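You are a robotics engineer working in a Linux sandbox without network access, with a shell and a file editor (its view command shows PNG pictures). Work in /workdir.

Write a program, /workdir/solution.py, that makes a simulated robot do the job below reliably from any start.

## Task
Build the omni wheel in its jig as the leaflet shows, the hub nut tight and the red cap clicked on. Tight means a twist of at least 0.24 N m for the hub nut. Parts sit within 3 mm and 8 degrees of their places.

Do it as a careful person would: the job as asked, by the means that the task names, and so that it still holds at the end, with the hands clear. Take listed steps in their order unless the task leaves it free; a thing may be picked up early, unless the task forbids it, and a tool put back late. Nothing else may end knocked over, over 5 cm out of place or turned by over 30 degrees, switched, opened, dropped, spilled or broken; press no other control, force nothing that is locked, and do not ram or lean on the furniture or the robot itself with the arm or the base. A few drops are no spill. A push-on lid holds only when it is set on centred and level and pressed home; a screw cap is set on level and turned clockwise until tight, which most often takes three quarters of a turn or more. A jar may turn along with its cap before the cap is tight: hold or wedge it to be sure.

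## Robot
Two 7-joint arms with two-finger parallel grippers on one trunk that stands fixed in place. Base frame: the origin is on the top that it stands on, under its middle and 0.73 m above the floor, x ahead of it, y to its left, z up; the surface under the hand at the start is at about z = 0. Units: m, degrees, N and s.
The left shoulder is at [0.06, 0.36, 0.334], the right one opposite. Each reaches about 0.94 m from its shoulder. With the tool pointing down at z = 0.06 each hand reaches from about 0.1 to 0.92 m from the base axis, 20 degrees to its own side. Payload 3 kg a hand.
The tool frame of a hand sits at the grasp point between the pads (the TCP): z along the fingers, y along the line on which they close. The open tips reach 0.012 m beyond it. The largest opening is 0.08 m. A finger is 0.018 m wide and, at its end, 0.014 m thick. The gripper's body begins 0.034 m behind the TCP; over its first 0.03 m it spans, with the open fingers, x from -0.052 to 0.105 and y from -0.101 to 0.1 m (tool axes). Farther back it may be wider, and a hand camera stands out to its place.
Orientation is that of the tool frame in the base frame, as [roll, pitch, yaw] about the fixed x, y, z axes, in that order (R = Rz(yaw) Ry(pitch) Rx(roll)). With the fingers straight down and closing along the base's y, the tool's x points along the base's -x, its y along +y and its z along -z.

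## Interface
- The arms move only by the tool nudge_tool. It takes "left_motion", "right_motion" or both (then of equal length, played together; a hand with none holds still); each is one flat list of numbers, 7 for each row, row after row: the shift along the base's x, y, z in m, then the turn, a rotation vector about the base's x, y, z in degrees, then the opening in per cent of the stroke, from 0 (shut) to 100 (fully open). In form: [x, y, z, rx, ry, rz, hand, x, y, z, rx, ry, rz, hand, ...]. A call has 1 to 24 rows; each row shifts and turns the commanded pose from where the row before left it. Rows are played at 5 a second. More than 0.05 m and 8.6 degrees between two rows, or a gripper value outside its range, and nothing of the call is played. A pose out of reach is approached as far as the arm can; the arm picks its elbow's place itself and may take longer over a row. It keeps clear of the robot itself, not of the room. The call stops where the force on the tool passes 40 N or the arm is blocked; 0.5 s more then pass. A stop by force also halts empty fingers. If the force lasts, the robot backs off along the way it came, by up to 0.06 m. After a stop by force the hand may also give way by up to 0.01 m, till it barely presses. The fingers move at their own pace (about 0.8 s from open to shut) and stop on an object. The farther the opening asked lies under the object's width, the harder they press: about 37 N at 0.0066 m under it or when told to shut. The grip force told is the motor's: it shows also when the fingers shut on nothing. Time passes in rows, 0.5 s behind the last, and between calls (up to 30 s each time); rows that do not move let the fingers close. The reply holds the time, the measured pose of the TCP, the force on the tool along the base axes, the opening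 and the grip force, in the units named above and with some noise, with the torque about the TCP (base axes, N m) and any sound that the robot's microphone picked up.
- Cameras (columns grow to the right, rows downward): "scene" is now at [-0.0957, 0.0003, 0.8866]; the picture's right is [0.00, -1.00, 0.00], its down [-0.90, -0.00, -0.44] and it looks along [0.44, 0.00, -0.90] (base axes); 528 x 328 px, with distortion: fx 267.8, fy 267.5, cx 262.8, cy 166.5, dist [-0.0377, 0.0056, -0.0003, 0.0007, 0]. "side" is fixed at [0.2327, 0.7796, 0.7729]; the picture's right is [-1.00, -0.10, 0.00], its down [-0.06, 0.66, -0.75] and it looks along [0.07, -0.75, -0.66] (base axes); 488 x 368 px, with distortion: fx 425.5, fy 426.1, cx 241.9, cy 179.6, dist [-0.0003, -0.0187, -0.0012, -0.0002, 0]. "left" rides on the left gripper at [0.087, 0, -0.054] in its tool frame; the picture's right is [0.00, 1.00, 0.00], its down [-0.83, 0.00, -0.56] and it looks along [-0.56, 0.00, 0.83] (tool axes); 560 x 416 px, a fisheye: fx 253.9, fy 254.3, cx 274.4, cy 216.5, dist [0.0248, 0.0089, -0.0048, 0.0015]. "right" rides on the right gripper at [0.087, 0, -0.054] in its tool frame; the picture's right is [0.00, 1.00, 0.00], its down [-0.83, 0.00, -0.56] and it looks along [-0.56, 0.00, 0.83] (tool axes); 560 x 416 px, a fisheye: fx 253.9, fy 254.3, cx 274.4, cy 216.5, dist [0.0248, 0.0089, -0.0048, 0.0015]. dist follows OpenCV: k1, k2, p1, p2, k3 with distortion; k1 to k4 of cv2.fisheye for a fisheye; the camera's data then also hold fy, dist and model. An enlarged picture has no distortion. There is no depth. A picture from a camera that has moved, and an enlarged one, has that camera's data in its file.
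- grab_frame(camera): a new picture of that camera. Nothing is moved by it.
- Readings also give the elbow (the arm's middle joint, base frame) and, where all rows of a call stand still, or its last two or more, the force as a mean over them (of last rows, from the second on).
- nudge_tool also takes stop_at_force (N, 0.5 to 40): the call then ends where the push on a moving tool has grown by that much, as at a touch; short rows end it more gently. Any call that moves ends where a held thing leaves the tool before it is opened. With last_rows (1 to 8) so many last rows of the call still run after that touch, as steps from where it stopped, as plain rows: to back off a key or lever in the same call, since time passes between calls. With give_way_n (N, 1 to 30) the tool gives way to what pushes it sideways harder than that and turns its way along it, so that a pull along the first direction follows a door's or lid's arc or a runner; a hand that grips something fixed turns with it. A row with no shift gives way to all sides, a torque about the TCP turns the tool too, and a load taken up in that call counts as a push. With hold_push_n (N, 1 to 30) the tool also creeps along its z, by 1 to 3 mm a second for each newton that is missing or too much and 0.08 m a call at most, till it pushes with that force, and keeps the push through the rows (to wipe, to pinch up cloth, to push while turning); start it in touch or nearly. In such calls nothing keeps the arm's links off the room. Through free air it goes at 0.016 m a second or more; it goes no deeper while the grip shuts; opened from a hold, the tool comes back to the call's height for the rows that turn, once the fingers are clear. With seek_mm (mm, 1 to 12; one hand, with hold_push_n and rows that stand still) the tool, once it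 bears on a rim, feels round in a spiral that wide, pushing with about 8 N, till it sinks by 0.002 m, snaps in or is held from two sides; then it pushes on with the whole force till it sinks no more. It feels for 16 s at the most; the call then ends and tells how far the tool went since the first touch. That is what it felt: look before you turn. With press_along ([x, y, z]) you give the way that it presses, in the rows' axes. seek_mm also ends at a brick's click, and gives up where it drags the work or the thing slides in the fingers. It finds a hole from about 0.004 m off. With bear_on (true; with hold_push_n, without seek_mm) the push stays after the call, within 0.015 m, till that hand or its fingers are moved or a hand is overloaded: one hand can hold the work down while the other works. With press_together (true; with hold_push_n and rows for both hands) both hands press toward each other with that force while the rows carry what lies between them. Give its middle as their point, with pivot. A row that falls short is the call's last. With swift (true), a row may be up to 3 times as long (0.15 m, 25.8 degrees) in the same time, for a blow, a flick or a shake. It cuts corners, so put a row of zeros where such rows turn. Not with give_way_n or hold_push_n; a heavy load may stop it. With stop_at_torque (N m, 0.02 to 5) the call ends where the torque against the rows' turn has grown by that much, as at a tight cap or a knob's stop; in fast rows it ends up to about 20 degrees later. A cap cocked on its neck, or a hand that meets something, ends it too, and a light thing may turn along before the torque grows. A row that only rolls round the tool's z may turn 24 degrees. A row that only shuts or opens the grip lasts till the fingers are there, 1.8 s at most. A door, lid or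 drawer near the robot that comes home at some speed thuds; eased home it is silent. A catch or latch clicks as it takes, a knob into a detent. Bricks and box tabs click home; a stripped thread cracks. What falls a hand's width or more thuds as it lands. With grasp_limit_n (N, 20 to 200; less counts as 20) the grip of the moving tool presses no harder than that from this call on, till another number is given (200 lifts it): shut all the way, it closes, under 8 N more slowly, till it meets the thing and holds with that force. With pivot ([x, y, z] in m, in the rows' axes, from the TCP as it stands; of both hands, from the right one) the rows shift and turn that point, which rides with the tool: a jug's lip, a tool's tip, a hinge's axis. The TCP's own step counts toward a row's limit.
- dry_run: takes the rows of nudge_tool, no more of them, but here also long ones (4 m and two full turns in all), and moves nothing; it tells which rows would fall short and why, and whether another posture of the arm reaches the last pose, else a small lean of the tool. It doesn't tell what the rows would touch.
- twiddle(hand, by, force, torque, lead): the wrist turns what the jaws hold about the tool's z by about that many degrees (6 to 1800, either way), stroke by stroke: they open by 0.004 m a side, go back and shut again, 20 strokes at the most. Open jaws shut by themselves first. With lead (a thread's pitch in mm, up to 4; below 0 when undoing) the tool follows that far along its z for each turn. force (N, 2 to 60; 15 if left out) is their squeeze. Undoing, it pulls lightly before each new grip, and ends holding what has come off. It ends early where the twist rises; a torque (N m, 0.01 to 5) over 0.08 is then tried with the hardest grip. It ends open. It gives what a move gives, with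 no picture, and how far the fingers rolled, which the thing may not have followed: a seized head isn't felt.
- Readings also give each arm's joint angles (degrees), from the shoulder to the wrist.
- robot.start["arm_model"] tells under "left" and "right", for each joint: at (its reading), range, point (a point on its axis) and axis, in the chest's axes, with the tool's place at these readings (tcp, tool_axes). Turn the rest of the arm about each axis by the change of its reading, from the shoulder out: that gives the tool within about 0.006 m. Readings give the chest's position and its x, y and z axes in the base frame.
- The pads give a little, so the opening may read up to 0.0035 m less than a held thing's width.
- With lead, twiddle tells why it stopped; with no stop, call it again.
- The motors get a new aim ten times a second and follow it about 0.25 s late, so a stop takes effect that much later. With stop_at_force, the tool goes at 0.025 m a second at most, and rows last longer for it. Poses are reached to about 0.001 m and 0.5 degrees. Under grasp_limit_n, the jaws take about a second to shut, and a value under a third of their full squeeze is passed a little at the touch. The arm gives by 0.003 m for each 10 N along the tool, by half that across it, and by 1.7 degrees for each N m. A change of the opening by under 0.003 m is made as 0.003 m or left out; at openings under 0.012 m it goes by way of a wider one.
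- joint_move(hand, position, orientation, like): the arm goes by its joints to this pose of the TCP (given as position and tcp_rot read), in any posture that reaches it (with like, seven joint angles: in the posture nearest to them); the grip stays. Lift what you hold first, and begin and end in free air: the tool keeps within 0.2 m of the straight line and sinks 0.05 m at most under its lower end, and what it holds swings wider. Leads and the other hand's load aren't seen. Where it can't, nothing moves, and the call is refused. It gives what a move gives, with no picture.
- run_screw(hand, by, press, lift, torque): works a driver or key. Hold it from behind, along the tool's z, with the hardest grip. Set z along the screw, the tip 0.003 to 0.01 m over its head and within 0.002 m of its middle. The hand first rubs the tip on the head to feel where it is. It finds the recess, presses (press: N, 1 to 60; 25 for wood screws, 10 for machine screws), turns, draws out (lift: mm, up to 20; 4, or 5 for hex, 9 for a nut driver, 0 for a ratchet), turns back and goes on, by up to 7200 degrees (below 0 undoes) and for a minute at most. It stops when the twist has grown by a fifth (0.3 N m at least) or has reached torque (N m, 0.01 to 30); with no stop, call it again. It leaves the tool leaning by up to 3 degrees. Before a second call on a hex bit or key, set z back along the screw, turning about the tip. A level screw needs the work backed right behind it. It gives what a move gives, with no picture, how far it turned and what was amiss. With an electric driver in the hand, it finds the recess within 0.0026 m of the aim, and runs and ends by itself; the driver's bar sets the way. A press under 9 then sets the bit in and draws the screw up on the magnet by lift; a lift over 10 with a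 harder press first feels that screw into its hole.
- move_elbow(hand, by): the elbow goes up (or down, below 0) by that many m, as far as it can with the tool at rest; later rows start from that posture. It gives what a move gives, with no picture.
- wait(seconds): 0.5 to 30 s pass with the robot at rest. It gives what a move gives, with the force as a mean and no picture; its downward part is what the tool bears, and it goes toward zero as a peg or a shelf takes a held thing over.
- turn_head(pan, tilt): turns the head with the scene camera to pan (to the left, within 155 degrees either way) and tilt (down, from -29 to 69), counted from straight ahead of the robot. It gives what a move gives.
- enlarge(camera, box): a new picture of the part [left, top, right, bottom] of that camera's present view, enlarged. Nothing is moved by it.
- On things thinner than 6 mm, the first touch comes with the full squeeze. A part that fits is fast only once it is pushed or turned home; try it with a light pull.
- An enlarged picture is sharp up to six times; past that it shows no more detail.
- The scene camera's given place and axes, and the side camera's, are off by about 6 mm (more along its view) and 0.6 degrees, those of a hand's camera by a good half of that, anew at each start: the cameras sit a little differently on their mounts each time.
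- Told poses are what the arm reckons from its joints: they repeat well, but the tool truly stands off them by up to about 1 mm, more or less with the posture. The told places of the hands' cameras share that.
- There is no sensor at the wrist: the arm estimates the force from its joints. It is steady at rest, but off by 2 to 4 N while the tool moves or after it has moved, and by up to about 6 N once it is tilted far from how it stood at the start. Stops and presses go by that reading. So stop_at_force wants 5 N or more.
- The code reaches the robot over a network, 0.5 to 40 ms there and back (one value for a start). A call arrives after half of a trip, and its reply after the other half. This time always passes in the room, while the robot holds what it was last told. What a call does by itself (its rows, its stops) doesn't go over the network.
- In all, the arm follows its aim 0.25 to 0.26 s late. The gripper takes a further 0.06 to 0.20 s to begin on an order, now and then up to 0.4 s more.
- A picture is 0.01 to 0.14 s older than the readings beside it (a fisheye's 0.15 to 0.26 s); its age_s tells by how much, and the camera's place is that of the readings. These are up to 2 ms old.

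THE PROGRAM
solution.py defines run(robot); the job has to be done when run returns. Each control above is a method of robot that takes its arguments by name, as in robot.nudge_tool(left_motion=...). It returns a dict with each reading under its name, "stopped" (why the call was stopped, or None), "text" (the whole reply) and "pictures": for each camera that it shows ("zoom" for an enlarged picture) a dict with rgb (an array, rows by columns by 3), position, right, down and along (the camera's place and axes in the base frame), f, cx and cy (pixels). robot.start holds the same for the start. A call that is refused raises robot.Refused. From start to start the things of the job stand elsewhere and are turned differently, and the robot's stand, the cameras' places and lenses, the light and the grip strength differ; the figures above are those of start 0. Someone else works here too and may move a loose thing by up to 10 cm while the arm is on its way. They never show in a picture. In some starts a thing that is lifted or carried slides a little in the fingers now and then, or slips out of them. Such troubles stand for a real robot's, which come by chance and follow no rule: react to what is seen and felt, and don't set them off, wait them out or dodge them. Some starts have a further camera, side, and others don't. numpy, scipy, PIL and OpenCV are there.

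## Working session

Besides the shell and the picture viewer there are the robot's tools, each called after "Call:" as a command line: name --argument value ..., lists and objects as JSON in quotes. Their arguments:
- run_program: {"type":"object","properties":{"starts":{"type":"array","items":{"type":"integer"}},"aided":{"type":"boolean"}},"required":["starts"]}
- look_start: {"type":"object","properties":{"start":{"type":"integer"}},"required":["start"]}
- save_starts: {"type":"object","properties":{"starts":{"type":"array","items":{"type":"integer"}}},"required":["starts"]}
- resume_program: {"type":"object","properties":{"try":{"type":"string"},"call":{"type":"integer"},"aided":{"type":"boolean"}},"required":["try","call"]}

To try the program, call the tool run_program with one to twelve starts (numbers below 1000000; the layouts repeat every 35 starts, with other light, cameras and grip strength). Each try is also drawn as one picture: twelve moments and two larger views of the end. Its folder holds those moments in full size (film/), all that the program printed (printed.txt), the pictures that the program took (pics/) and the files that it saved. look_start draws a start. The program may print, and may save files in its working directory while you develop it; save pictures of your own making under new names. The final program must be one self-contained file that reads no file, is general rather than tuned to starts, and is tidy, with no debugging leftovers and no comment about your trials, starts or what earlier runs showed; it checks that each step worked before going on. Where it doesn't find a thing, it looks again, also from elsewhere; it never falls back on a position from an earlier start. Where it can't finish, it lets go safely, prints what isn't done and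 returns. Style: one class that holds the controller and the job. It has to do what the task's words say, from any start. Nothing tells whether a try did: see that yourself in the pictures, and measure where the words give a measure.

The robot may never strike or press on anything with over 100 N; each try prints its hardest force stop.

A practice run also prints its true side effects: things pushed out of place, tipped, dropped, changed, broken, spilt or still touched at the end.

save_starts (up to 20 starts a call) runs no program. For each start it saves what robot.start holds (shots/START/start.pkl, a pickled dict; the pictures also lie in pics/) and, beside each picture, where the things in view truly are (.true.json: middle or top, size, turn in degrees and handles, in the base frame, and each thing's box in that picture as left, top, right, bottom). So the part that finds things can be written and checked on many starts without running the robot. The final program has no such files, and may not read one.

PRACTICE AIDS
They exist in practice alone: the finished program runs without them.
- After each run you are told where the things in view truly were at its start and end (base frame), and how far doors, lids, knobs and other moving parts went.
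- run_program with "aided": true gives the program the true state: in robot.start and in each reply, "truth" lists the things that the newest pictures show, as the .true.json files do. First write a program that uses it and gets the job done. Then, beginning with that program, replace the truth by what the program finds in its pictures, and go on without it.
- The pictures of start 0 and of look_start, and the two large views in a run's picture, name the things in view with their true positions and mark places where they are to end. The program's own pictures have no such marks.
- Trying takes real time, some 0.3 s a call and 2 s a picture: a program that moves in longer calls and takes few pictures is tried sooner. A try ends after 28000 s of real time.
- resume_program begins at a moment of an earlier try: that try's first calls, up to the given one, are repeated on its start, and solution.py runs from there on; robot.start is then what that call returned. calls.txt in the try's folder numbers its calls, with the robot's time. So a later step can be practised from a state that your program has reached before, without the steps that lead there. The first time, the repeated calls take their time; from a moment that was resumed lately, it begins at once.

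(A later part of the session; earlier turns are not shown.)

```bash
cd /workdir && ls runs/021_start3 | grep "_11[0-9][0-9]_cap"; cat tmp/mm.py; cat tmp/s3.py; cat tmp/ml.py; for s in 24 86; do grep -A12 "STEP cap" runs/021_start$s/log.txt | cut -c1-170; done
```

```text
v135_1107_cap.jpg
v136_1112_cap.jpg
v137_1119_cap.jpg
v138_1124_cap.jpg
v139_1135_cap.jpg
v140_1140_cap.jpg
v141_1148_cap.jpg
v142_1151_cap.jpg
v143_1163_cap.jpg
v144_1168_cap.jpg
v145_1175_cap.jpg
v146_1179_cap.jpg
import sys,cv2,numpy as np
# usage: mm.py out ncols scale files...
out=sys.argv[1]; nc=int(sys.argv[2]); sc=float(sys.argv[3]); fs=sys.argv[4:]
ims=[cv2.imread(f) for f in fs]
h=max(i.shape[0] for i in ims); w=max(i.shape[1] for i in ims)
o=[]
for f,i in zip(fs,ims):
    c=np.zeros((h,w,3),np.uint8); c[:i.shape[0],:i.shape[1]]=i
    c=cv2.resize(c,None,fx=sc,fy=sc,interpolation=cv2.INTER_AREA if sc<1 else cv2.INTER_CUBIC)
    cv2.putText(c,f.split('/')[-1][:-4],(3,12),0,0.4,(0,255,0),1); o.append(c)
while len(o)%nc: o.append(o[0]*0)
cv2.imwrite(out,np.vstack([np.hstack(o[i:i+nc]) for i in range(0,len(o),nc)]))
exec(open('tmp/ml.py').read())
from multiprocessing import Pool
import os
if os.environ.get('V'): exec(open(os.environ['V']).read())
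M=ms(*sys.argv[1:])
def shape_of(m):
    t=TH[m.name]
    return t.shape if m.name!='rack' else joined([(t.shape,pose())]+[(TH[n].shape,TH[n].slot) for n in m.slots],180)
def job(i):
    cv2.setNumThreads(1)
    m=M[i]; t=TH[m.name]; p=pic(m); o=others(m); ra=np.r_[np.ones(5),t.shape.period>0]
    s=[fit(p,shape_of(m),m.prior,sh*m.span*ra,m.sigma*ra,o) for sh in (.3,1)]
    return [(x.score,np.linalg.norm(x.pose[:3,3]-m.pose[:3,3])/MM) for x in s]
if __name__=='__main__':
    t0=time.time()
    with Pool(2) as P: R=P.map(job,range(len(M)))
    G={}
    for m,r in zip(M,R):
        b=max(r); G.setdefault((m.name.split()[-1] if 'roller' not in m.name else 'roller',bool(m.load)),[]).append((b[0]-m.score,r[1][0]-b[0]))
        if os.environ.get('L') and b[0]<m.score-.06: print(m.file,m.name,'held' if m.load else '','old %.2f'%m.score,np.round(r,2).ravel())
    for k,v in sorted(G.items()):
        v=np.array(v); print(k,len(v),'mean %.3f worse %d better %d widefail %d'%(v[:,0].mean(),(v[:,0]<-.04).sum(),(v[:,0]>.04).sum(),(v[:,1]<-.05).sum()))
    print(len(M),time.time()-t0)
import pickle,glob,sys,time
for f in sorted(glob.glob('/workdir/src/[a-e]_*.py')): exec(open(f).read())
TH=make_things()
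def ms(*runs):
    out=[]
    for r in runs:
        for f in sorted(glob.glob(f'/workdir/runs/{r}/m*.pkl')):
            m=Record(**pickle.load(open(f,'rb'))); m.file=f[14:]; out.append(m)
    return out
def others(m):
    o=[(TH[n].shape,p) for n,p in m.poses.items() if n!=m.name and apart(p,m.tool)<.13]
    if m.load and m.load[0]!=m.name: o.append((TH[m.load[0]].shape,m.tool@m.load[1]))
    return o+[(fingers_shape(m.gap),m.tool)]
def pic(m): return make_picture(m.lens,m.camera)
def fmt(w): return "(%.1f %.1f %.1f | %.1f %.1f %.1f)" % (*(w[:3, 3] / MM), *Rotation.from_matrix(w[:3, :3]).as_euler("xyz", degrees=True))
def draw(m,shape,place,sc=1.5,crop=True):
    p=pic(m); im=np.clip(m.lens['rgb'][:,:,::-1]*(110/max(np.median(m.lens['rgb']),60)),0,255).astype(np.uint8); im=cv2.resize(im,None,fx=sc,fy=sc,interpolation=cv2.INTER_CUBIC)
    for q in edges_in(p,shape,place,others(m))[0]: cv2.circle(im,tuple(np.rint(((q+.5)*sc-.5)*8).astype(int).tolist()),7,(0,255,0),-1,cv2.LINE_AA,3)
    return im
def sheet(ims,nc,out='/workdir/tmp/a.png'):
    h=max(i.shape[0] for i in ims); w=max(i.shape[1] for i in ims); o=[]
    for i in ims: c=np.zeros((h,w,3),np.uint8); c[:i.shape[0],:i.shape[1]]=i; o.append(c)
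    while len(o)%nc: o.append(o[0]*0)
    cv2.imwrite(out,np.vstack([np.hstack(o[i:i+nc]) for i in range(0,len(o),nc)]))
def dims(M,fn,x,free,z,n=3,sig=spread(3,3,.15,.1,.1,3),w0=2.5):
    P=[pic(m) for m in M]; O=[others(m) for m in M]; T=[pose(*m.pose[:2,3],z(m),yaw_of(m.pose)) for m in M]; T0=list(T)
    def alledges(s,eye): return np.vstack([s.edges]+[moved(contour(h,r,carry(inverse(t),eye)/MM),t) for h,r,t in s.rounds])
    for it in range(n):
        s=fn(x); S=[fn({**x,k:x[k]+.002}) for k in free]; k=len(free); N=k+6*len(M); H=np.zeros((N,N)); g=np.zeros(N); sc=[]
        for i,(p,o,t) in enumerate(zip(P,O,T)):
            eye=carry(inverse(t),p.camera[:3,3]); E=alledges(s,eye); px,nn,J,_=edges_in(p,s,t,o)
            allpx=project(p,carry(t,E[:,:3]*MM)); idx=np.linalg.norm(px[:,None]-allpx,axis=2).argmin(1)
            D=np.stack([((project(p,carry(t,alledges(q,eye)[idx,:3]*MM))-px)*nn).sum(1)/.002 for q in S],1)
            of,st=colour_steps(p,px,nn,9); w=st*np.exp(-.5*(of/(w0 if it<n-2 else 1.3))**2); b=w.argmax(1); r=np.arange(len(px)); w=w[r,b]; sc.append(w.mean())
            A=np.zeros((len(px),N)); A[:,:k]=D; A[:,k+6*i:k+6*i+6]=J; H+=A.T*w@A/4; g+=A.T*w@of[r,b]/4
            sl=slice(k+6*i,k+6*i+6); H[sl,sl]+=np.diag(1/sig**2); g[sl]+=twist_between(t,T0[i])/sig**2
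        H[:k,:k]+=np.eye(k)*.5; d=np.linalg.solve(H,g); x={**x,**{a:x[a]+e for a,e in zip(free,d)}}
        T=[twisted(t,d[k+6*i:k+6*i+6]) for i,t in enumerate(T)]
    print({a:round(float(x[a]),2) for a in free},np.round(sc,2),np.round([t[2,3]/MM for t in T],1)); return x,T
 825.4 STEP cap
 825.4 pick cap right (275.2 -100.8 15.0 | -180.0 0.0 -119.6) [50.3 3.1 -0 166.7 0 10.3 -10.1] 1.38
 838.0    see cap (273.8 -100.5 -0.2 | 0.0 0.0 0.4) off [-1.4 0.2 -0.2 0 0 -0] score 0.67 cover 1.00
 842.9    see cap (274.3 -100.4 0.2 | 0.0 0.0 60.4) off [0.4 -0.4 0.3 0 0 0] score 0.69 cover 1.00
 844.1    gap 24.80 42.90
 846.6 fit cap right (330.1 -0.2 117.8 | -180.0 0.0 -119.5) [53.1 1.3 -0 147 0 31.7 -7.4] 0.17
 846.6      via right (394.8 -117.8 149.0 | -179.9 10.7 -135.6)
 850.4    see cap (329.3 -1.5 144.0 | 0.3 2.3 60.5) off [-1.1 -0.7 1.2 0.1 2.4 -0] score 0.55 cover 0.84
 850.4 set down cap (320.0 140.0 0.0 | 0.0 0.0 0.0) [62.5 27.1 0 123.9 -0 29 17.5] 0.31
 854.0    see cap (319.2 139.2 61.3 | 0.4 2.1 45.1) off [-0.6 0.1 0.4 0.1 0 -0] score 0.58 cover 0.75
 859.3      stopped: stopped in row 12 (right hand): touch
 861.3 pick cap right (320.0 140.0 15.0 | -180.0 0.0 -134.9) [62.5 27.1 -0 123.9 0 29 17.4] 0.32
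 865.4    see cap (320.4 141.3 -0.0 | 0.0 -0.0 45.1) off [1.2 0.6 -0 0 -0 -0] score 0.68 cover 1.00
 827.6 STEP cap
 827.6 pick cap left (439.2 -192.7 15.0 | -180.0 0.0 -179.2) [55.5 40.9 -0 98.4 0 40.8 56.4] 0.71
 833.9    see cap (440.3 -195.2 -0.2 | 0.0 0.0 0.8) off [1.1 -2.5 -0.2 0 0 -0] score 0.70 cover 1.00
 838.6    see cap (440.0 -195.4 -0.1 | -0.0 -0.0 0.8) off [-0.3 -0.3 0.2 -0 -0 -0] score 0.69 cover 1.00
 839.8    gap 25.00 33.80
 842.2 fit cap left (330.1 -99.5 118.0 | 180.0 0.0 178.0) [59.5 12.7 0 130.7 -0 36.6 57.5] 0.23
 842.2      via left (386.6 -155.0 160.0 | 180.0 0.0 179.4)
 846.1    see cap (328.3 -99.1 144.1 | -0.0 2.3 -2.0) off [-1.5 -0.3 1.4 0.1 2.3 -0] score 0.59 cover 0.76
 846.1 set down cap (340.0 40.0 0.0 | 0.0 0.0 0.0) [48.8 12.1 0 151 -0 16.8 93.8] 0.25
 846.1      via left (342.0 -31.5 160.0 | -179.9 -0.1 -158.5)
 850.5    see cap (338.4 38.7 61.1 | 0.0 2.5 45.0) off [0.4 0.2 0.1 -0.1 -0.1 0] score 0.57 cover 0.85
 855.7      stopped: stopped in row 12 (left hand): touch
 857.8 pick cap left (340.0 40.0 15.0 | -180.0 0.0 -135.1) [48.8 12.1 0 151 -0 16.8 93.7] 0.28
```

```bash
cd /workdir && grep -n "STEP\|LOST\|set down\|FAILED" runs/021_start83/log.txt | cut -c1-170 | head -70
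```

```text
24:  78.1 STEP hub
37: 107.9 STEP blue carrier
49: 139.6 STEP roller 1 of the blue carrier
62: 172.5 STEP roller 2 of the blue carrier
75: 205.8 STEP roller 3 of the blue carrier
91: 237.8 STEP roller 4 of the blue carrier
158: 434.4 STEP blue cover
186: 538.9 STEP yellow carrier
198: 572.1 STEP roller 1 of the yellow carrier
211: 603.3 STEP roller 2 of the yellow carrier
425:1226.6 FAILED all tries with the roller 2 of the yellow carrier failed Traceback (most recent call last):
```

```bash
cd /workdir && python3 tmp/mm.py tmp/a.png 3 1 runs/021_start3/v13{6,7,8}_*; sed -n 88,135p runs/021_start83/log.txt | cut -c1-170
```

```text
 233.6    peck 0 height 2.16 err [0.2 0.2] [-0.6 -0.7 0.3]
 236.7    see roller 2 (288.4 -100.8 30.0 | 0.1 0.1 -179.5) off [-0.7 -0 -0.9 0.1 0 0.3] score 0.70 cover 0.40
 237.8 dump 5
 237.8 STEP roller 4 of the blue carrier
 237.8 pick roller 7 left (317.5 -275.5 34.6 | 179.9 0.2 86.0) [67.9 41 0 94.7 -0 44.1 -26.1] 1.26
 237.8      via right (287.5 -100.5 110.0 | 179.8 -0.4 0.3)
 253.0    see rack (352.6 -304.7 -2.9 | -0.2 0.2 86.0) off [-0.6 1 -2.3 -0.1 0 0] score 0.60 cover 0.62
 253.0    see roller 7 (316.5 -276.8 15.6 | -0.2 0.2 86.3) off [-0.6 -0.1 -1.1 -0 -0 0.2] score 0.77 cover 0.76
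 258.5    see roller 7 (316.9 -277.3 15.8 | 0.2 -0.2 -93.5) off [0.5 0.4 0.2 -0 0 0.2] score 0.81 cover 0.79
 259.5    gap 48.00 19.20
 261.7      stopped: stopped in row 3 (left hand): the held thing left the tool; the commanded pose is now the measured one
 261.7 pick roller 7 left (316.5 -276.7 31.1 | 179.8 0.2 86.3) [68.1 41.5 -0 94.4 -0.1 43.8 -25.6] 0.44
 265.9    see rack (352.5 -303.7 -3.9 | -0.0 0.2 86.3) off [1 0.3 -1 0.1 0 0.2] score 0.72 cover 0.68
 265.9    see roller 7 (316.3 -276.3 15.7 | -0.0 0.2 86.7) off [-1.1 -0.1 -0 0 0 0.5] score 0.84 cover 0.80
 271.2    see roller 7 (316.3 -276.4 15.8 | 0.0 -0.2 -93.3) off [0.1 -0 0.1 -0 0 -0] score 0.85 cover 0.88
 272.2    gap 47.70 18.50
 275.4 pick roller 7 left (316.3 -276.3 31.2 | 180.0 0.2 86.7) [67.9 41.4 0.2 94.6 -0.1 43.8 -25.2] 0.43
 279.6    see rack (352.8 -304.6 -4.2 | 0.1 0.2 86.2) off [-0.8 -0.4 -0.2 0.1 0 -0.1] score 0.72 cover 0.72
 279.6    see roller 7 (316.1 -277.1 15.5 | 0.1 0.2 86.4) off [-1.1 0.4 -0.1 0 0 0.2] score 0.84 cover 0.81
 285.0    see roller 7 (316.8 -276.9 15.7 | -0.1 -0.2 -92.9) off [-0.2 0.7 0.2 -0 0 0.7] score 0.85 cover 0.88
 286.8    gap 48.00 18.90
 290.0 pick roller 7 left (316.1 -277.0 31.0 | -179.9 0.2 86.4) [67.7 41.5 0.4 94.3 -0.2 43.9 -25.5] 0.42
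 294.9    see rack (352.2 -304.5 -4.0 | 0.1 0.3 86.3) off [0.1 0.6 0.1 0.1 0 0.1] score 0.75 cover 0.77
 294.9    see roller 7 (315.7 -276.7 15.6 | 0.1 0.3 87.6) off [-0.7 0.2 -0.1 0 -0 1.3] score 0.84 cover 0.80
 300.4    see roller 7 (316.2 -277.1 16.3 | -0.2 -0.3 -91.8) off [0.4 0.5 0.7 -0 0 0.6] score 0.76 cover 0.88
 302.1    gap 37.20 20.00
 304.6 fit roller 7 left (329.8 -142.7 46.6 | 179.9 0.0 90.1) [61.8 21.4 -0 123.1 -0.2 35.4 -28] 0.26
 307.2    see roller 7 (330.1 -141.1 107.4 | -0.1 -0.1 -90.6) off [-1.1 -0.3 -3.4 0 -0 -0.7] score 0.88 cover 0.71
 307.2    see blue carrier (328.8 -101.1 18.4 | -0.1 -0.1 0.7) off [-0.9 -0.4 -0.1 -0 0 0.6] score 0.42 cover 0.79
 313.5    peck 0 height -0.73 err [0.2 -0.3] [-1.2 -0.5 1.4]
 316.8    see roller 7 (329.5 -143.9 26.2 | -0.4 -0.1 -89.2) off [0.8 0.2 -4.8 -0.5 0 0.1] score 0.80 cover 0.41
 316.8 NOT SEATED
 316.8    push home [329.6 -143.9 38.2] (329.6 -143.9 50.2 | 180.0 0.0 90.0)
 326.0    pushed (329.7 -144.2 52.4 | 180.0 0.1 90.2) [-1.9 0 5.5]
 329.5    see roller 7 (329.8 -143.4 25.8 | -0.4 -0.1 -89.2) off [0.3 0.5 -5.1 -0.5 0 0.1] score 0.84 cover 0.49
 329.5 NOT SEATED
 329.5    push home [329.9 -143.4 37.8] (329.9 -143.4 49.8 | 180.0 0.0 90.0)
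 338.9    pushed (330.9 -144.5 52.4 | 179.9 0.3 90.2) [-0.7 -0.4 6.4]
 342.3    see roller 7 (330.6 -143.2 26.6 | -0.0 -0.1 -89.6) off [0.1 1.3 -4.4 -0.1 0 -0.3] score 0.86 cover 0.36
 342.3 NOT SEATED
 342.3    push home [330.6 -143.1 38.6] (330.6 -143.1 50.6 | 180.0 0.0 90.0)
 351.8    pushed (332.4 -143.7 52.6 | 179.8 0.2 90.1) [1.4 -0.3 6.9]
 355.2    see roller 7 (331.5 -143.4 26.2 | -0.1 -0.1 -89.2) off [0.3 2.2 -4.7 -0.2 -0 0.1] score 0.85 cover 0.42
 355.2 NOT SEATED
 355.2 pick roller 7 left (331.5 -143.4 41.7 | -179.9 0.1 90.8) [61.1 24.6 0.6 122.6 -0.2 32.8 -27.5] 0.77
 359.3    see roller 7 (331.8 -143.4 26.0 | -0.1 -0.1 -89.2) off [0 0.2 -0.2 0 -0 0.1] score 0.89 cover 0.34
 364.2    see roller 7 (331.8 -143.4 26.0 | -0.1 -0.1 -89.2) off [0 0 0 0 0 0] score 0.00 cover 0.00
 365.6 pick roller 7 left (331.8 -143.4 41.5 | -179.9 0.1 90.8) [58.3 24.7 3.2 122.6 -2.3 32.8 -26] 0.78
```

View /workdir/tmp/a.png

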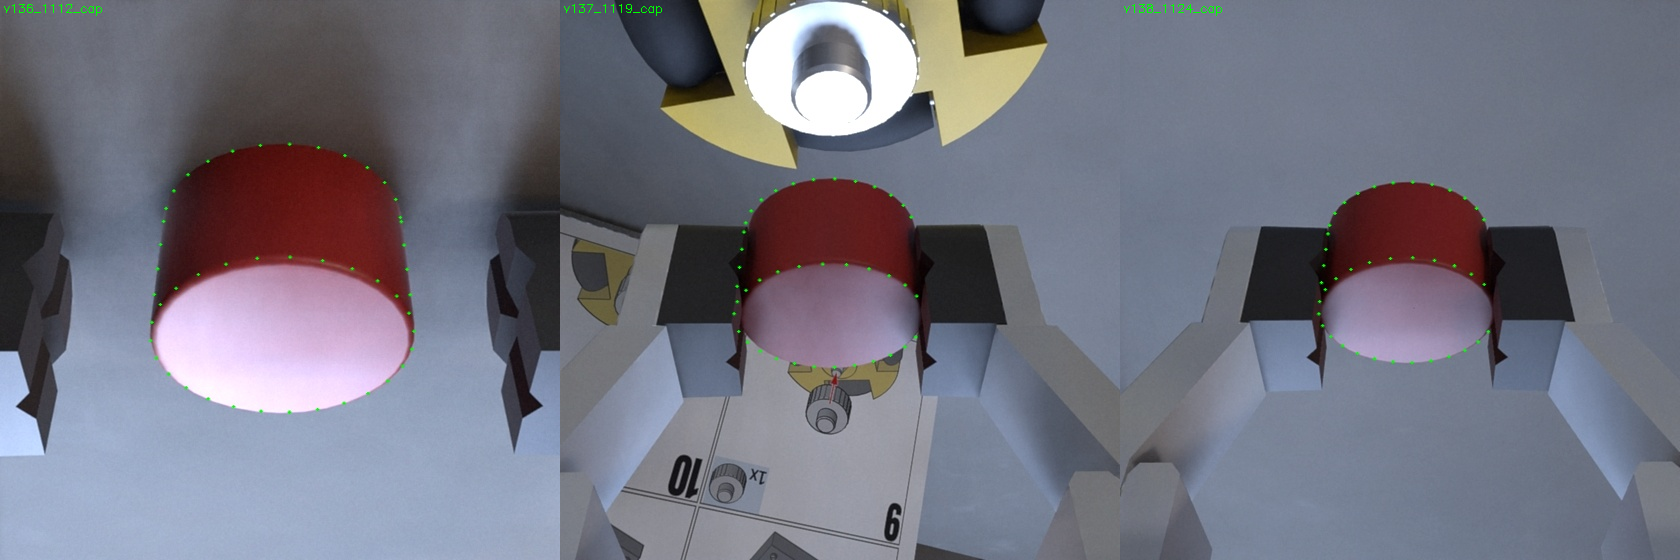

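```bash
cd /workdir && sed -n 1,88p runs/021_start83/log.txt | cut -c1-170; grep -h "calibrated" runs/021*/log.txt runs/019*/log.txt | cut -c1-100
```

```text
   8.6       hits leaflet 0.63g(622 -153 -84) 0.49g(611 -51 -84) 0.43g(610 -151 -83)
   8.6       hits jig 0.77g(338 -97 -1) 0.52b(359 -270 86) 0.50b(362 -305 86)
   8.6       hits rack 0.71b(359 -302 86) 0.53y(355 -353 86) 0.48b(361 -280 86)
   8.6       hits blue cover 0.84b(169 -67 78) 0.55b(412 50 57)
   8.6       hits yellow cover 0.88y(543 197 -3) 0.63y(257 271 25)
   8.6       hits blue carrier 0.75b(409 49 57)
   8.6       hits yellow carrier 0.79y(255 269 25) 0.26y(832 95 3)
   8.6       hits cap 0.85r(529 -478 0)
   8.6       hits hub 0.76g(418 -495 48) 0.53g(-4 44 -13) 0.49b(6 -36 12)
   8.6       hits nut 0.79g(462 -138 0) 0.43g(76 307 0) 0.42g(55 -274 -0)
  32.7    see jig (330.5 -96.9 -9.8 | -1.4 -0.5 -0.7) off [-7.5 0.4 -9.8 -1.4 -0.5 -0.2] score 0.64 cover 1.00
  37.1    see jig (326.2 -101.7 -5.4 | -0.1 0.1 0.1) off [-4.2 -4.8 -5.4 -0.1 0.1 0.8] score 0.60 cover 1.00
  43.0    see jig (332.3 -103.9 -11.8 | -0.0 0.5 0.3) off [6.2 -2.2 -11.8 -0 0.5 0.3] score 0.69 cover 1.00
  47.1    see jig (332.2 -99.5 -8.2 | -0.7 0.4 0.4) off [-0.1 4.4 -8.2 -0.7 0.4 0] score 0.63 cover 1.00
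   chi [ 4.5 11.6  7.   2.1]
  47.1 calibrated left [0.2 1.1 -9.8 -0.2 0 0] (329.5 -101.3 0.0 | 0.0 0.0 0.1)
  60.7    see jig (331.0 -97.1 5.1 | -0.2 0.4 -0.1) off [1.5 4.2 5.1 -0.2 0.4 -0.2] score 0.83 cover 1.00
  65.0    see jig (333.1 -101.1 5.3 | 0.2 0.0 0.0) off [2.1 -4 5.3 0.2 0 0.1] score 0.80 cover 1.00
  70.9    see jig (327.0 -101.2 5.9 | -0.1 0.0 -0.0) off [-6.1 -0.1 5.9 -0.1 0 -0] score 0.80 cover 1.00
  76.7    see jig (328.9 -96.6 5.9 | -0.2 0.5 -0.2) off [1.9 4.5 5.9 -0.2 0.5 -0.1] score 0.79 cover 1.00
   chi [1.1 1.  0.7 1. ]
  76.7 calibrated right [0.6 -0.3 6.5 0.1 0.2 0.1] (330.1 -99.9 0.0 | 0.0 0.0 -0.0)
  78.1 dump 0
  78.1 STEP hub
  78.1 pick hub right (413.7 -496.4 68.0 | 180.0 0.0 138.5) [-21.1 -3.6 0 160.1 0 23.4 20.4] 1.42
  85.3    see hub (413.5 -498.1 -0.5 | -0.1 -0.0 48.6) off [-1.4 -0.9 -0.5 -0.1 -0 0] score 0.67 cover 1.00
  90.2    see hub (414.3 -498.3 -0.7 | 0.1 -0.1 -41.0) off [0.8 0.3 -0.3 0.1 -0 0.4] score 0.64 cover 1.00
  92.0    gap 15.90 20.30
  94.4 fit hub right (330.1 -99.9 76.0 | -180.0 0.0 180.0) [43.9 -0.7 0 160.8 0 19.9 44] 0.23
  94.4      via right (429.8 -286.1 160.0 | -180.0 -0.0 159.3)
  98.8    see hub (331.0 -99.5 43.8 | 0.4 -0.2 -0.1) off [1.1 -0.2 1.4 0.2 -0.1 0] score 0.73 cover 1.00
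  98.8    see jig (330.4 -100.0 0.3 | 0.0 0.0 -0.0) off [0.3 -0.2 0.3 0 0 0] score 0.76 cover 0.84
 103.7      stopped: stopped in row 7 (right hand): touch
 103.7    peck 0 height 0.33 err [0.1 -0] [0.2 0.6 1.5]
 106.7    see hub (330.6 -100.0 7.9 | 0.2 -0.4 0.1) off [0.2 0 -0.4 0.1 -0.4 0.1] score 0.72 cover 0.93
 107.9 dump 1
 107.9 STEP blue carrier
 107.9 pick blue carrier right (400.2 47.5 15.0 | 180.0 0.0 147.4) [50.1 23.3 -0 130.8 0 25.9 82.7] 1.23
 107.9      via right (329.4 -99.7 160.0 | -179.7 0.0 179.9)
 113.8    see blue carrier (400.8 47.7 0.2 | 0.0 0.0 57.3) off [0.5 -0.4 0.2 0 0 -0.1] score 0.90 cover 1.00
 118.8    see blue carrier (400.6 47.7 0.4 | -0.0 0.1 -32.7) off [-0.2 -0.1 0.2 -0 0.1 0] score 0.88 cover 0.93
 120.5    gap 57.60 20.20
 123.0 fit blue carrier right (330.6 -100.0 69.8 | 180.0 0.0 -179.9) [43.8 -10.2 0 160.5 0 29.8 43.7] 1.14
 126.5    see blue carrier (330.5 -100.6 145.7 | -0.1 0.2 0.0) off [-0.1 -0.1 0.2 -0.1 0.2 -0.1] score 0.89 cover 0.82
 126.5    see hub (330.1 -99.8 8.1 | 0.2 0.1 0.1) off [-0.6 0.2 -0.1 0.2 0.1 -0.1] score 0.74 cover 0.93
 135.0    peck 0 height 35.21 err [0.3 -0.2] [-0.6 0.5 0.7]
 138.3    see blue carrier (330.2 -99.7 18.1 | 0.0 0.2 0.1) off [0.1 0.2 0 -0.1 0.1 0] score 0.83 cover 0.92
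 139.6 dump 2
 139.6 STEP roller 1 of the blue carrier
 139.6 pick roller 4 right (396.3 -228.7 35.3 | 180.0 0.0 -93.9) [21.3 0.9 -0 163 0 16 -64.8] 0.49
 139.6      via right (369.7 -161.7 160.0 | 179.9 0.2 -136.9)
 147.7    see rack (353.8 -305.2 0.0 | -0.1 0.1 85.9) off [-1.2 -0.8 0 -0.1 0.1 -0.2] score 0.60 cover 0.67
 147.7    see roller 4 (396.9 -228.9 19.6 | -0.1 0.1 86.0) off [1.1 0.4 -0.2 0 -0 0] score 0.67 cover 0.81
 153.3    see roller 4 (397.0 -228.3 20.0 | -0.1 0.1 86.0) off [0.6 -0.1 0.5 0 -0 0] score 0.76 cover 0.89
 154.5    gap 36.90 19.90
 156.9 fit roller 4 right (372.2 -99.6 46.1 | -180.0 0.0 -179.9) [39.8 0.5 0 155.2 -0 24.3 39.7] 0.39
 161.9    see roller 4 (372.5 -99.4 111.0 | 0.1 -0.2 -0.0) off [0.5 -0 0.2 0.1 -0 -0.5] score 0.88 cover 0.58
 161.9    see blue carrier (330.2 -99.5 18.4 | -0.0 0.1 0.1) off [0 0.1 0.3 -0 0.1 0] score 0.86 cover 0.90
 168.3    peck 0 height -0.65 err [-0.1 -0.1] [-0.8 -0.6 1.9]
 171.4    see roller 4 (371.5 -99.2 30.4 | 0.1 0.1 0.6) off [-0.7 0.2 -0.5 0.1 0 0.5] score 0.70 cover 0.38
 172.5 dump 3
 172.5 STEP roller 2 of the blue carrier
 172.5 pick roller 3 right (393.5 -281.9 35.3 | -179.9 -0.1 -94.1) [13.1 -1.3 0 166.3 -0.4 15 -72.4] 0.80
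 181.2    see rack (353.6 -304.7 0.0 | -0.1 0.2 85.9) off [0.5 0.3 0 -0 0.1 -0] score 0.68 cover 0.80
 181.2    see roller 3 (393.0 -280.4 19.3 | -0.1 0.2 85.9) off [1 0.4 -0.5 0 0 -0] score 0.66 cover 0.81
 186.5    see roller 3 (393.3 -280.2 19.8 | -0.1 0.2 86.0) off [0.2 -0.3 0.5 0 -0 0.1] score 0.80 cover 0.89
 188.2    gap 37.20 19.80
 190.7 fit roller 3 right (330.1 -57.5 46.4 | 179.9 -0.0 -89.9) [48.2 0.4 0 155.3 0.1 24.4 -42] 0.31
 190.7      via right (381.5 -168.0 160.0 | 179.9 0.0 -92.0) (330.1 -57.5 160.0 | 179.9 -0.0 -89.9)
 195.1    see roller 3 (330.1 -57.0 111.8 | 0.1 0.0 90.2) off [0.3 -0.2 0.9 0 0 -0] score 0.90 cover 0.58
 195.1    see blue carrier (329.6 -100.2 18.6 | -0.1 0.0 0.3) off [-0.5 -0.7 0.1 -0.1 -0 0.2] score 0.86 cover 0.86
 201.6    peck 0 height -0.41 err [0.6 0.4] [-0.5 0.3 2.9]
 204.6    see roller 3 (329.2 -58.5 30.2 | -0.1 0.1 90.3) off [-0.3 0.2 -0.8 -0.2 -0 -0] score 0.74 cover 0.37
 205.8 dump 4
 205.8 STEP roller 3 of the blue carrier
 205.8 pick roller 2 right (389.6 -333.3 35.5 | -179.9 -0.2 -94.1) [4.6 -2.8 -0 168.4 -0.8 14.4 -80.6] 1.25
 205.8      via right (328.8 -58.6 160.0 | 179.9 0.1 -89.8)
 211.8      other posture right [4.6 -2.8 -0 168.4 -0.8 14.4 -80.6] [15.2 -2.9 -11.2 168.4 -2.8 14.5 -79.3]
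 213.6    see rack (353.7 -304.2 -0.6 | -0.1 0.2 86.0) off [0.6 -0.1 -0.6 -0 0 0.1] score 0.64 cover 0.79
 213.6    see roller 2 (389.5 -332.3 19.3 | -0.1 0.2 86.1) off [0.4 0.3 -0.1 0 -0 0.1] score 0.66 cover 0.81
 219.0    see roller 2 (389.6 -332.1 20.1 | -0.1 0.2 86.0) off [0.1 -0.1 0.8 -0 -0 -0] score 0.77 cover 0.89
 220.5    gap 37.20 19.70
 223.1 fit roller 2 right (287.6 -100.4 46.6 | 179.9 0.0 0.3) [48.7 -8.2 -0 166.1 -0.1 22.2 -131.5] 0.48
 223.1      via right (287.6 -100.4 160.0 | 179.9 0.0 0.3)
 227.1    see roller 2 (287.7 -100.0 112.2 | 0.2 -0.1 -179.8) off [0.1 0.1 0.9 -0 -0 0.1] score 0.90 cover 0.58
 227.1    see blue carrier (329.8 -100.7 18.5 | -0.0 -0.1 0.1) off [0.1 -0.5 -0 0.1 -0.2 -0.2] score 0.85 cover 0.81
 233.6      stopped: stopped in row 9 (right hand): touch
 233.6    peck 0 height 2.16 err [0.2 0.2] [-0.6 -0.7 0.3]
  47.3 calibrated left [2.6 2.6 -3.4 -0.1 0.1 0] (330.2 -0.2 0.0 | 0.0 0.0 -0.0)
  74.9 calibrated right [0.8 0.7 3.5 -0.1 0 -0] (329.6 -0.2 0.0 | 0.0 0.0 0.4)
  48.2 calibrated left [-2.6 -1.6 -0 0.1 0.1 0.1] (330.2 -99.6 0.0 | 0.0 0.0 0.2)
  76.5 calibrated right [0.7 0.2 -2.5 0 0.2 0.1] (329.9 -99.8 0.0 | 0.0 0.0 -0.4)
  45.3 calibrated left [2.5 0.7 8.3 0.3 0 -0] (280.4 50.3 0.0 | 0.0 0.0 -0.0)
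  72.5 calibrated right [-1.7 -0.7 -2 0 -0 0] (280.6 50.4 0.0 | 0.0 0.0 -0.4)
  48.4 calibrated left [0.3 -3.5 1.9 0.2 -0.1 -0] (330.6 -0.1 0.0 | 0.0 0.0 0.2)
  76.2 calibrated right [-0.4 -1 -3.5 0 0.2 0.1] (329.8 0.0 0.0 | 0.0 0.0 0.1)
  45.6 calibrated left [1.6 -0.1 -2.4 0.1 0.1 0.1] (279.9 -149.7 0.0 | 0.0 0.0 0.1)
  72.5 calibrated right [-0.2 0 3.1 0.2 -0.2 -0.1] (279.6 -151.1 0.0 | 0.0 0.0 0.1)
  47.1 calibrated left [0.2 1.1 -9.8 -0.2 0 0] (329.5 -101.3 0.0 | 0.0 0.0 0.1)
  76.7 calibrated right [0.6 -0.3 6.5 0.1 0.2 0.1] (330.1 -99.9 0.0 | 0.0 0.0 -0.0)
  45.1 calibrated left [0.6 -2.9 -0.3 0 0 -0] (450.2 -19.8 0.0 | 0.0 0.0 0.1)
  72.5 calibrated right [1.8 -0.1 -1.6 0.1 0.2 0.1] (449.8 -18.9 0.0 | 0.0 0.0 0.2)
  45.7 calibrated left [0.4 -2.7 -4.8 -0 0.1 0.1] (329.8 -100.1 0.0 | 0.0 0.0 0.3)
  73.5 calibrated right [-0.1 -0.7 -5.4 0.4 0.2 0.1] (329.3 -100.7 0.0 | 0.0 0.0 -0.1)
  46.5 calibrated left [1.8 1.2 -3.6 0.1 0.2 0.1] (330.2 100.4 0.0 | 0.0 0.0 0.1)
  73.8 calibrated right [-0.1 -1.3 -9.9 -0.4 0.2 0.2] (330.4 99.9 0.0 | 0.0 0.0 -0.2)
  49.1 calibrated left [0.6 -2.5 1.8 0.2 -0.2 -0.1] (330.7 0.5 0.0 | 0.0 0.0 0.1)
  78.4 calibrated right [0.4 -2.6 3.7 -0.1 0 -0] (330.3 0.2 0.0 | 0.0 0.0 -0.1)
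  48.7 calibrated left [3.2 -0.1 4.2 0 0 -0] (330.0 100.0 0.0 | 0.0 0.0 -0.1)
  76.3 calibrated right [2.3 -0.9 6.2 -0.3 -0 -0] (329.8 100.4 0.0 | 0.0 0.0 -0.2)
  47.6 calibrated left [0 0.5 -5.7 0.1 0 0] (330.3 0.2 0.0 | 0.0 0.0 -0.1)
  76.6 calibrated right [-0.9 -0.4 -4.9 0.1 -0 0] (330.0 0.3 0.0 | 0.0 0.0 -0.4)
  45.3 calibrated left [0.9 3.7 2.5 0.3 -0 -0] (329.9 100.0 0.0 | 0.0 0.0 -0.3)
  72.8 calibrated right [-0 1.9 2.9 0.5 0.3 0.2] (330.2 100.7 0.0 | 0.0 0.0 -0.7)
  43.6 calibrated left [2.4 -2.3 -6.4 0.2 0 -0] (329.6 199.8 0.0 | 0.0 0.0 0.2)
  68.3 calibrated right [-0.9 2.1 -1.8 0.1 -0.1 -0] (329.7 199.8 0.0 | 0.0 0.0 0.2)
  45.7 calibrated left [-1.5 -1 -5.4 0.2 0.3 0.2] (330.3 0.3 0.0 | 0.0 0.0 -0.2)
  73.9 calibrated right [-3.2 -4.8 -0.1 -0.1 -0.1 -0] (329.7 -0.2 0.0 | 0.0 0.0 0.0)
  46.7 calibrated left [2.7 4.1 0.8 -0.1 0.2 0.1] (329.7 -49.8 0.0 | 0.0 0.0 -0.3)
  76.4 calibrated right [1.5 0.8 -0.5 0.1 0.2 0.1] (330.2 -50.3 0.0 | 0.0 0.0 0.2)
  46.5 calibrated left [-3.3 -3.3 -2.3 -0 0.2 0.2] (330.5 -149.8 0.0 | 0.0 0.0 -0.1)
  74.6 calibrated right [-1.4 4.3 11.2 0 -0.1 -0.1] (329.6 -149.9 0.0 | 0.0 0.0 -0.2)
  46.2 calibrated left [2.5 2.6 -3.3 -0.1 0.1 0] (330.2 -0.2 0.0 | 0.0 0.0 -0.0)
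  73.5 calibrated right [0.9 0.6 3.5 -0.1 -0 -0] (329.6 -0.2 0.0 | 0.0 0.0 0.4)
  45.2 calibrated left [-2.7 -1.7 0 0.1 0.1 0.1] (330.1 -99.8 0.0 | 0.0 0.0 0.2)
  72.8 calibrated right [0.7 -0.1 -2.4 -0 0.2 0.1] (329.9 -99.7 0.0 | 0.0 0.0 -0.3)
  44.1 calibrated left [2.3 0.2 8.6 0.1 0.1 0] (280.6 50.4 0.0 | 0.0 0.0 -0.0)
  71.0 calibrated right [-1.8 -0.2 -1.6 0.1 -0 0] (280.7 50.4 0.0 | 0.0 0.0 -0.4)
  47.6 calibrated left [0.4 -3.4 1.8 0.2 -0.1 -0.1] (330.5 -0.2 0.0 | 0.0 0.0 0.2)
  76.7 calibrated right [-0.3 -0.9 -3.8 0 0.2 0.1] (329.9 0.1 0.0 | 0.0 0.0 0.2)
  44.9 calibrated left [1.6 -0.1 -2.3 0.1 0.1 0.1] (279.9 -149.7 0.0 | 0.0 0.0 0.1)
  70.6 calibrated right [-0.3 0.1 3.2 0.2 -0.2 -0.1] (279.6 -151.0 0.0 | 0.0 0.0 0.1)
  44.8 calibrated left [3.2 -0.1 1.1 -0.1 0.2 0.1] (330.5 -99.7 0.0 | 0.0 0.0 0.0)
  71.9 calibrated right [-0.6 2.9 -1.7 -0.1 0 0] (330.3 -99.4 0.0 | 0.0 0.0 0.2)
  43.9 calibrated left [0.7 -3.6 -4.8 -0.1 0.1 0.1] (280.3 -50.0 0.0 | 0.0 0.0 -0.3)
  67.3 calibrated right [1.3 1.2 -1.2 0.1 0.2 0.1] (280.0 -50.5 0.0 | 0.0 0.0 0.1)
```

```bash
cd /workdir && python3 tmp/mm.py tmp/a.png 3 1 runs/021_start83/v00{1,2,3,4,5}_* $(ls runs/021_start83/v*_307_blue*); grep -h "chi" runs/021*/log.txt runs/019*/log.txt | tr -d '\n'
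```

```text
   chi [1.5 1.  1.2 1. ]   chi [0.6 0.9 1.5 1.3]   chi [1.  1.8 1.2 0.6]   chi [1.5 0.9 0.9 1. ]   chi [1.5 0.9 0.9 0.9]   chi [2.  1.4 1.2 1.6]   chi [2.3 1.  0.8 0.7]   chi [0.9 0.7 1.  1. ]   chi [1.1 1.5 1.4 0.7]   chi [2.  2.7 0.7 2. ]   chi [ 4.5 11.6  7.   2.1]   chi [1.1 1.  0.7 1. ]   chi [0.3 1.2 1.7 1. ]   chi [1.5 2.5 1.2 1.6]   chi [1.1 1.2 1.2 1. ]   chi [0.9 0.5 1.3 1.1]   chi [2.2 1.  1.7 0.6]   chi [1.6 1.  0.5 1.2]   chi [0.6 1.4 0.8 0.5]   chi [1.5 1.2 0.7 1. ]   chi [1.9 1.6 0.9 1.3]   chi [1.7 1.3 1.3 1.4]   chi [0.6 1.4 1.1 1.3]   chi [1.4 1.6 0.9 1.3]   chi [1.6 0.9 0.6 1.1]   chi [5.  1.2 3.3 3.1]   chi [1.  0.7 2.2 2. ]   chi [2.6 1.  0.9 0.7]   chi [0.6 1.4 0.8 0.4]   chi [1.  0.7 1.1 1.1]   chi [3.9 1.  1.  0.7]   chi [1.9 0.9 0.5 0.8]   chi [1.  1.4 0.9 1.4]   chi [1.1 0.8 2.2 0.9]   chi [1.  0.9 1.1 1. ]   chi [0.7 0.8 1.4 1.5]   chi [0.6 1.5 1.3 0.5]   chi [1.3 0.9 0.3 1.1]   chi [1.3 2.5 1.1 1.1]   chi [2.7 0.7 0.7 1.3]   chi [2.7 0.9 0.8 0.5]   chi [0.6 0.6 1.  1. ]   chi [0.8 1.4 1.  0.5]   chi [2.2 2.9 1.3 1.8]   chi [0.4 1.1 1.4 1.3]   chi [1.4 1.1 0.9 1.4]   chi [1.  1.  0.3 0.8]   chi [1.6 1.7 0.9 1.8]
```

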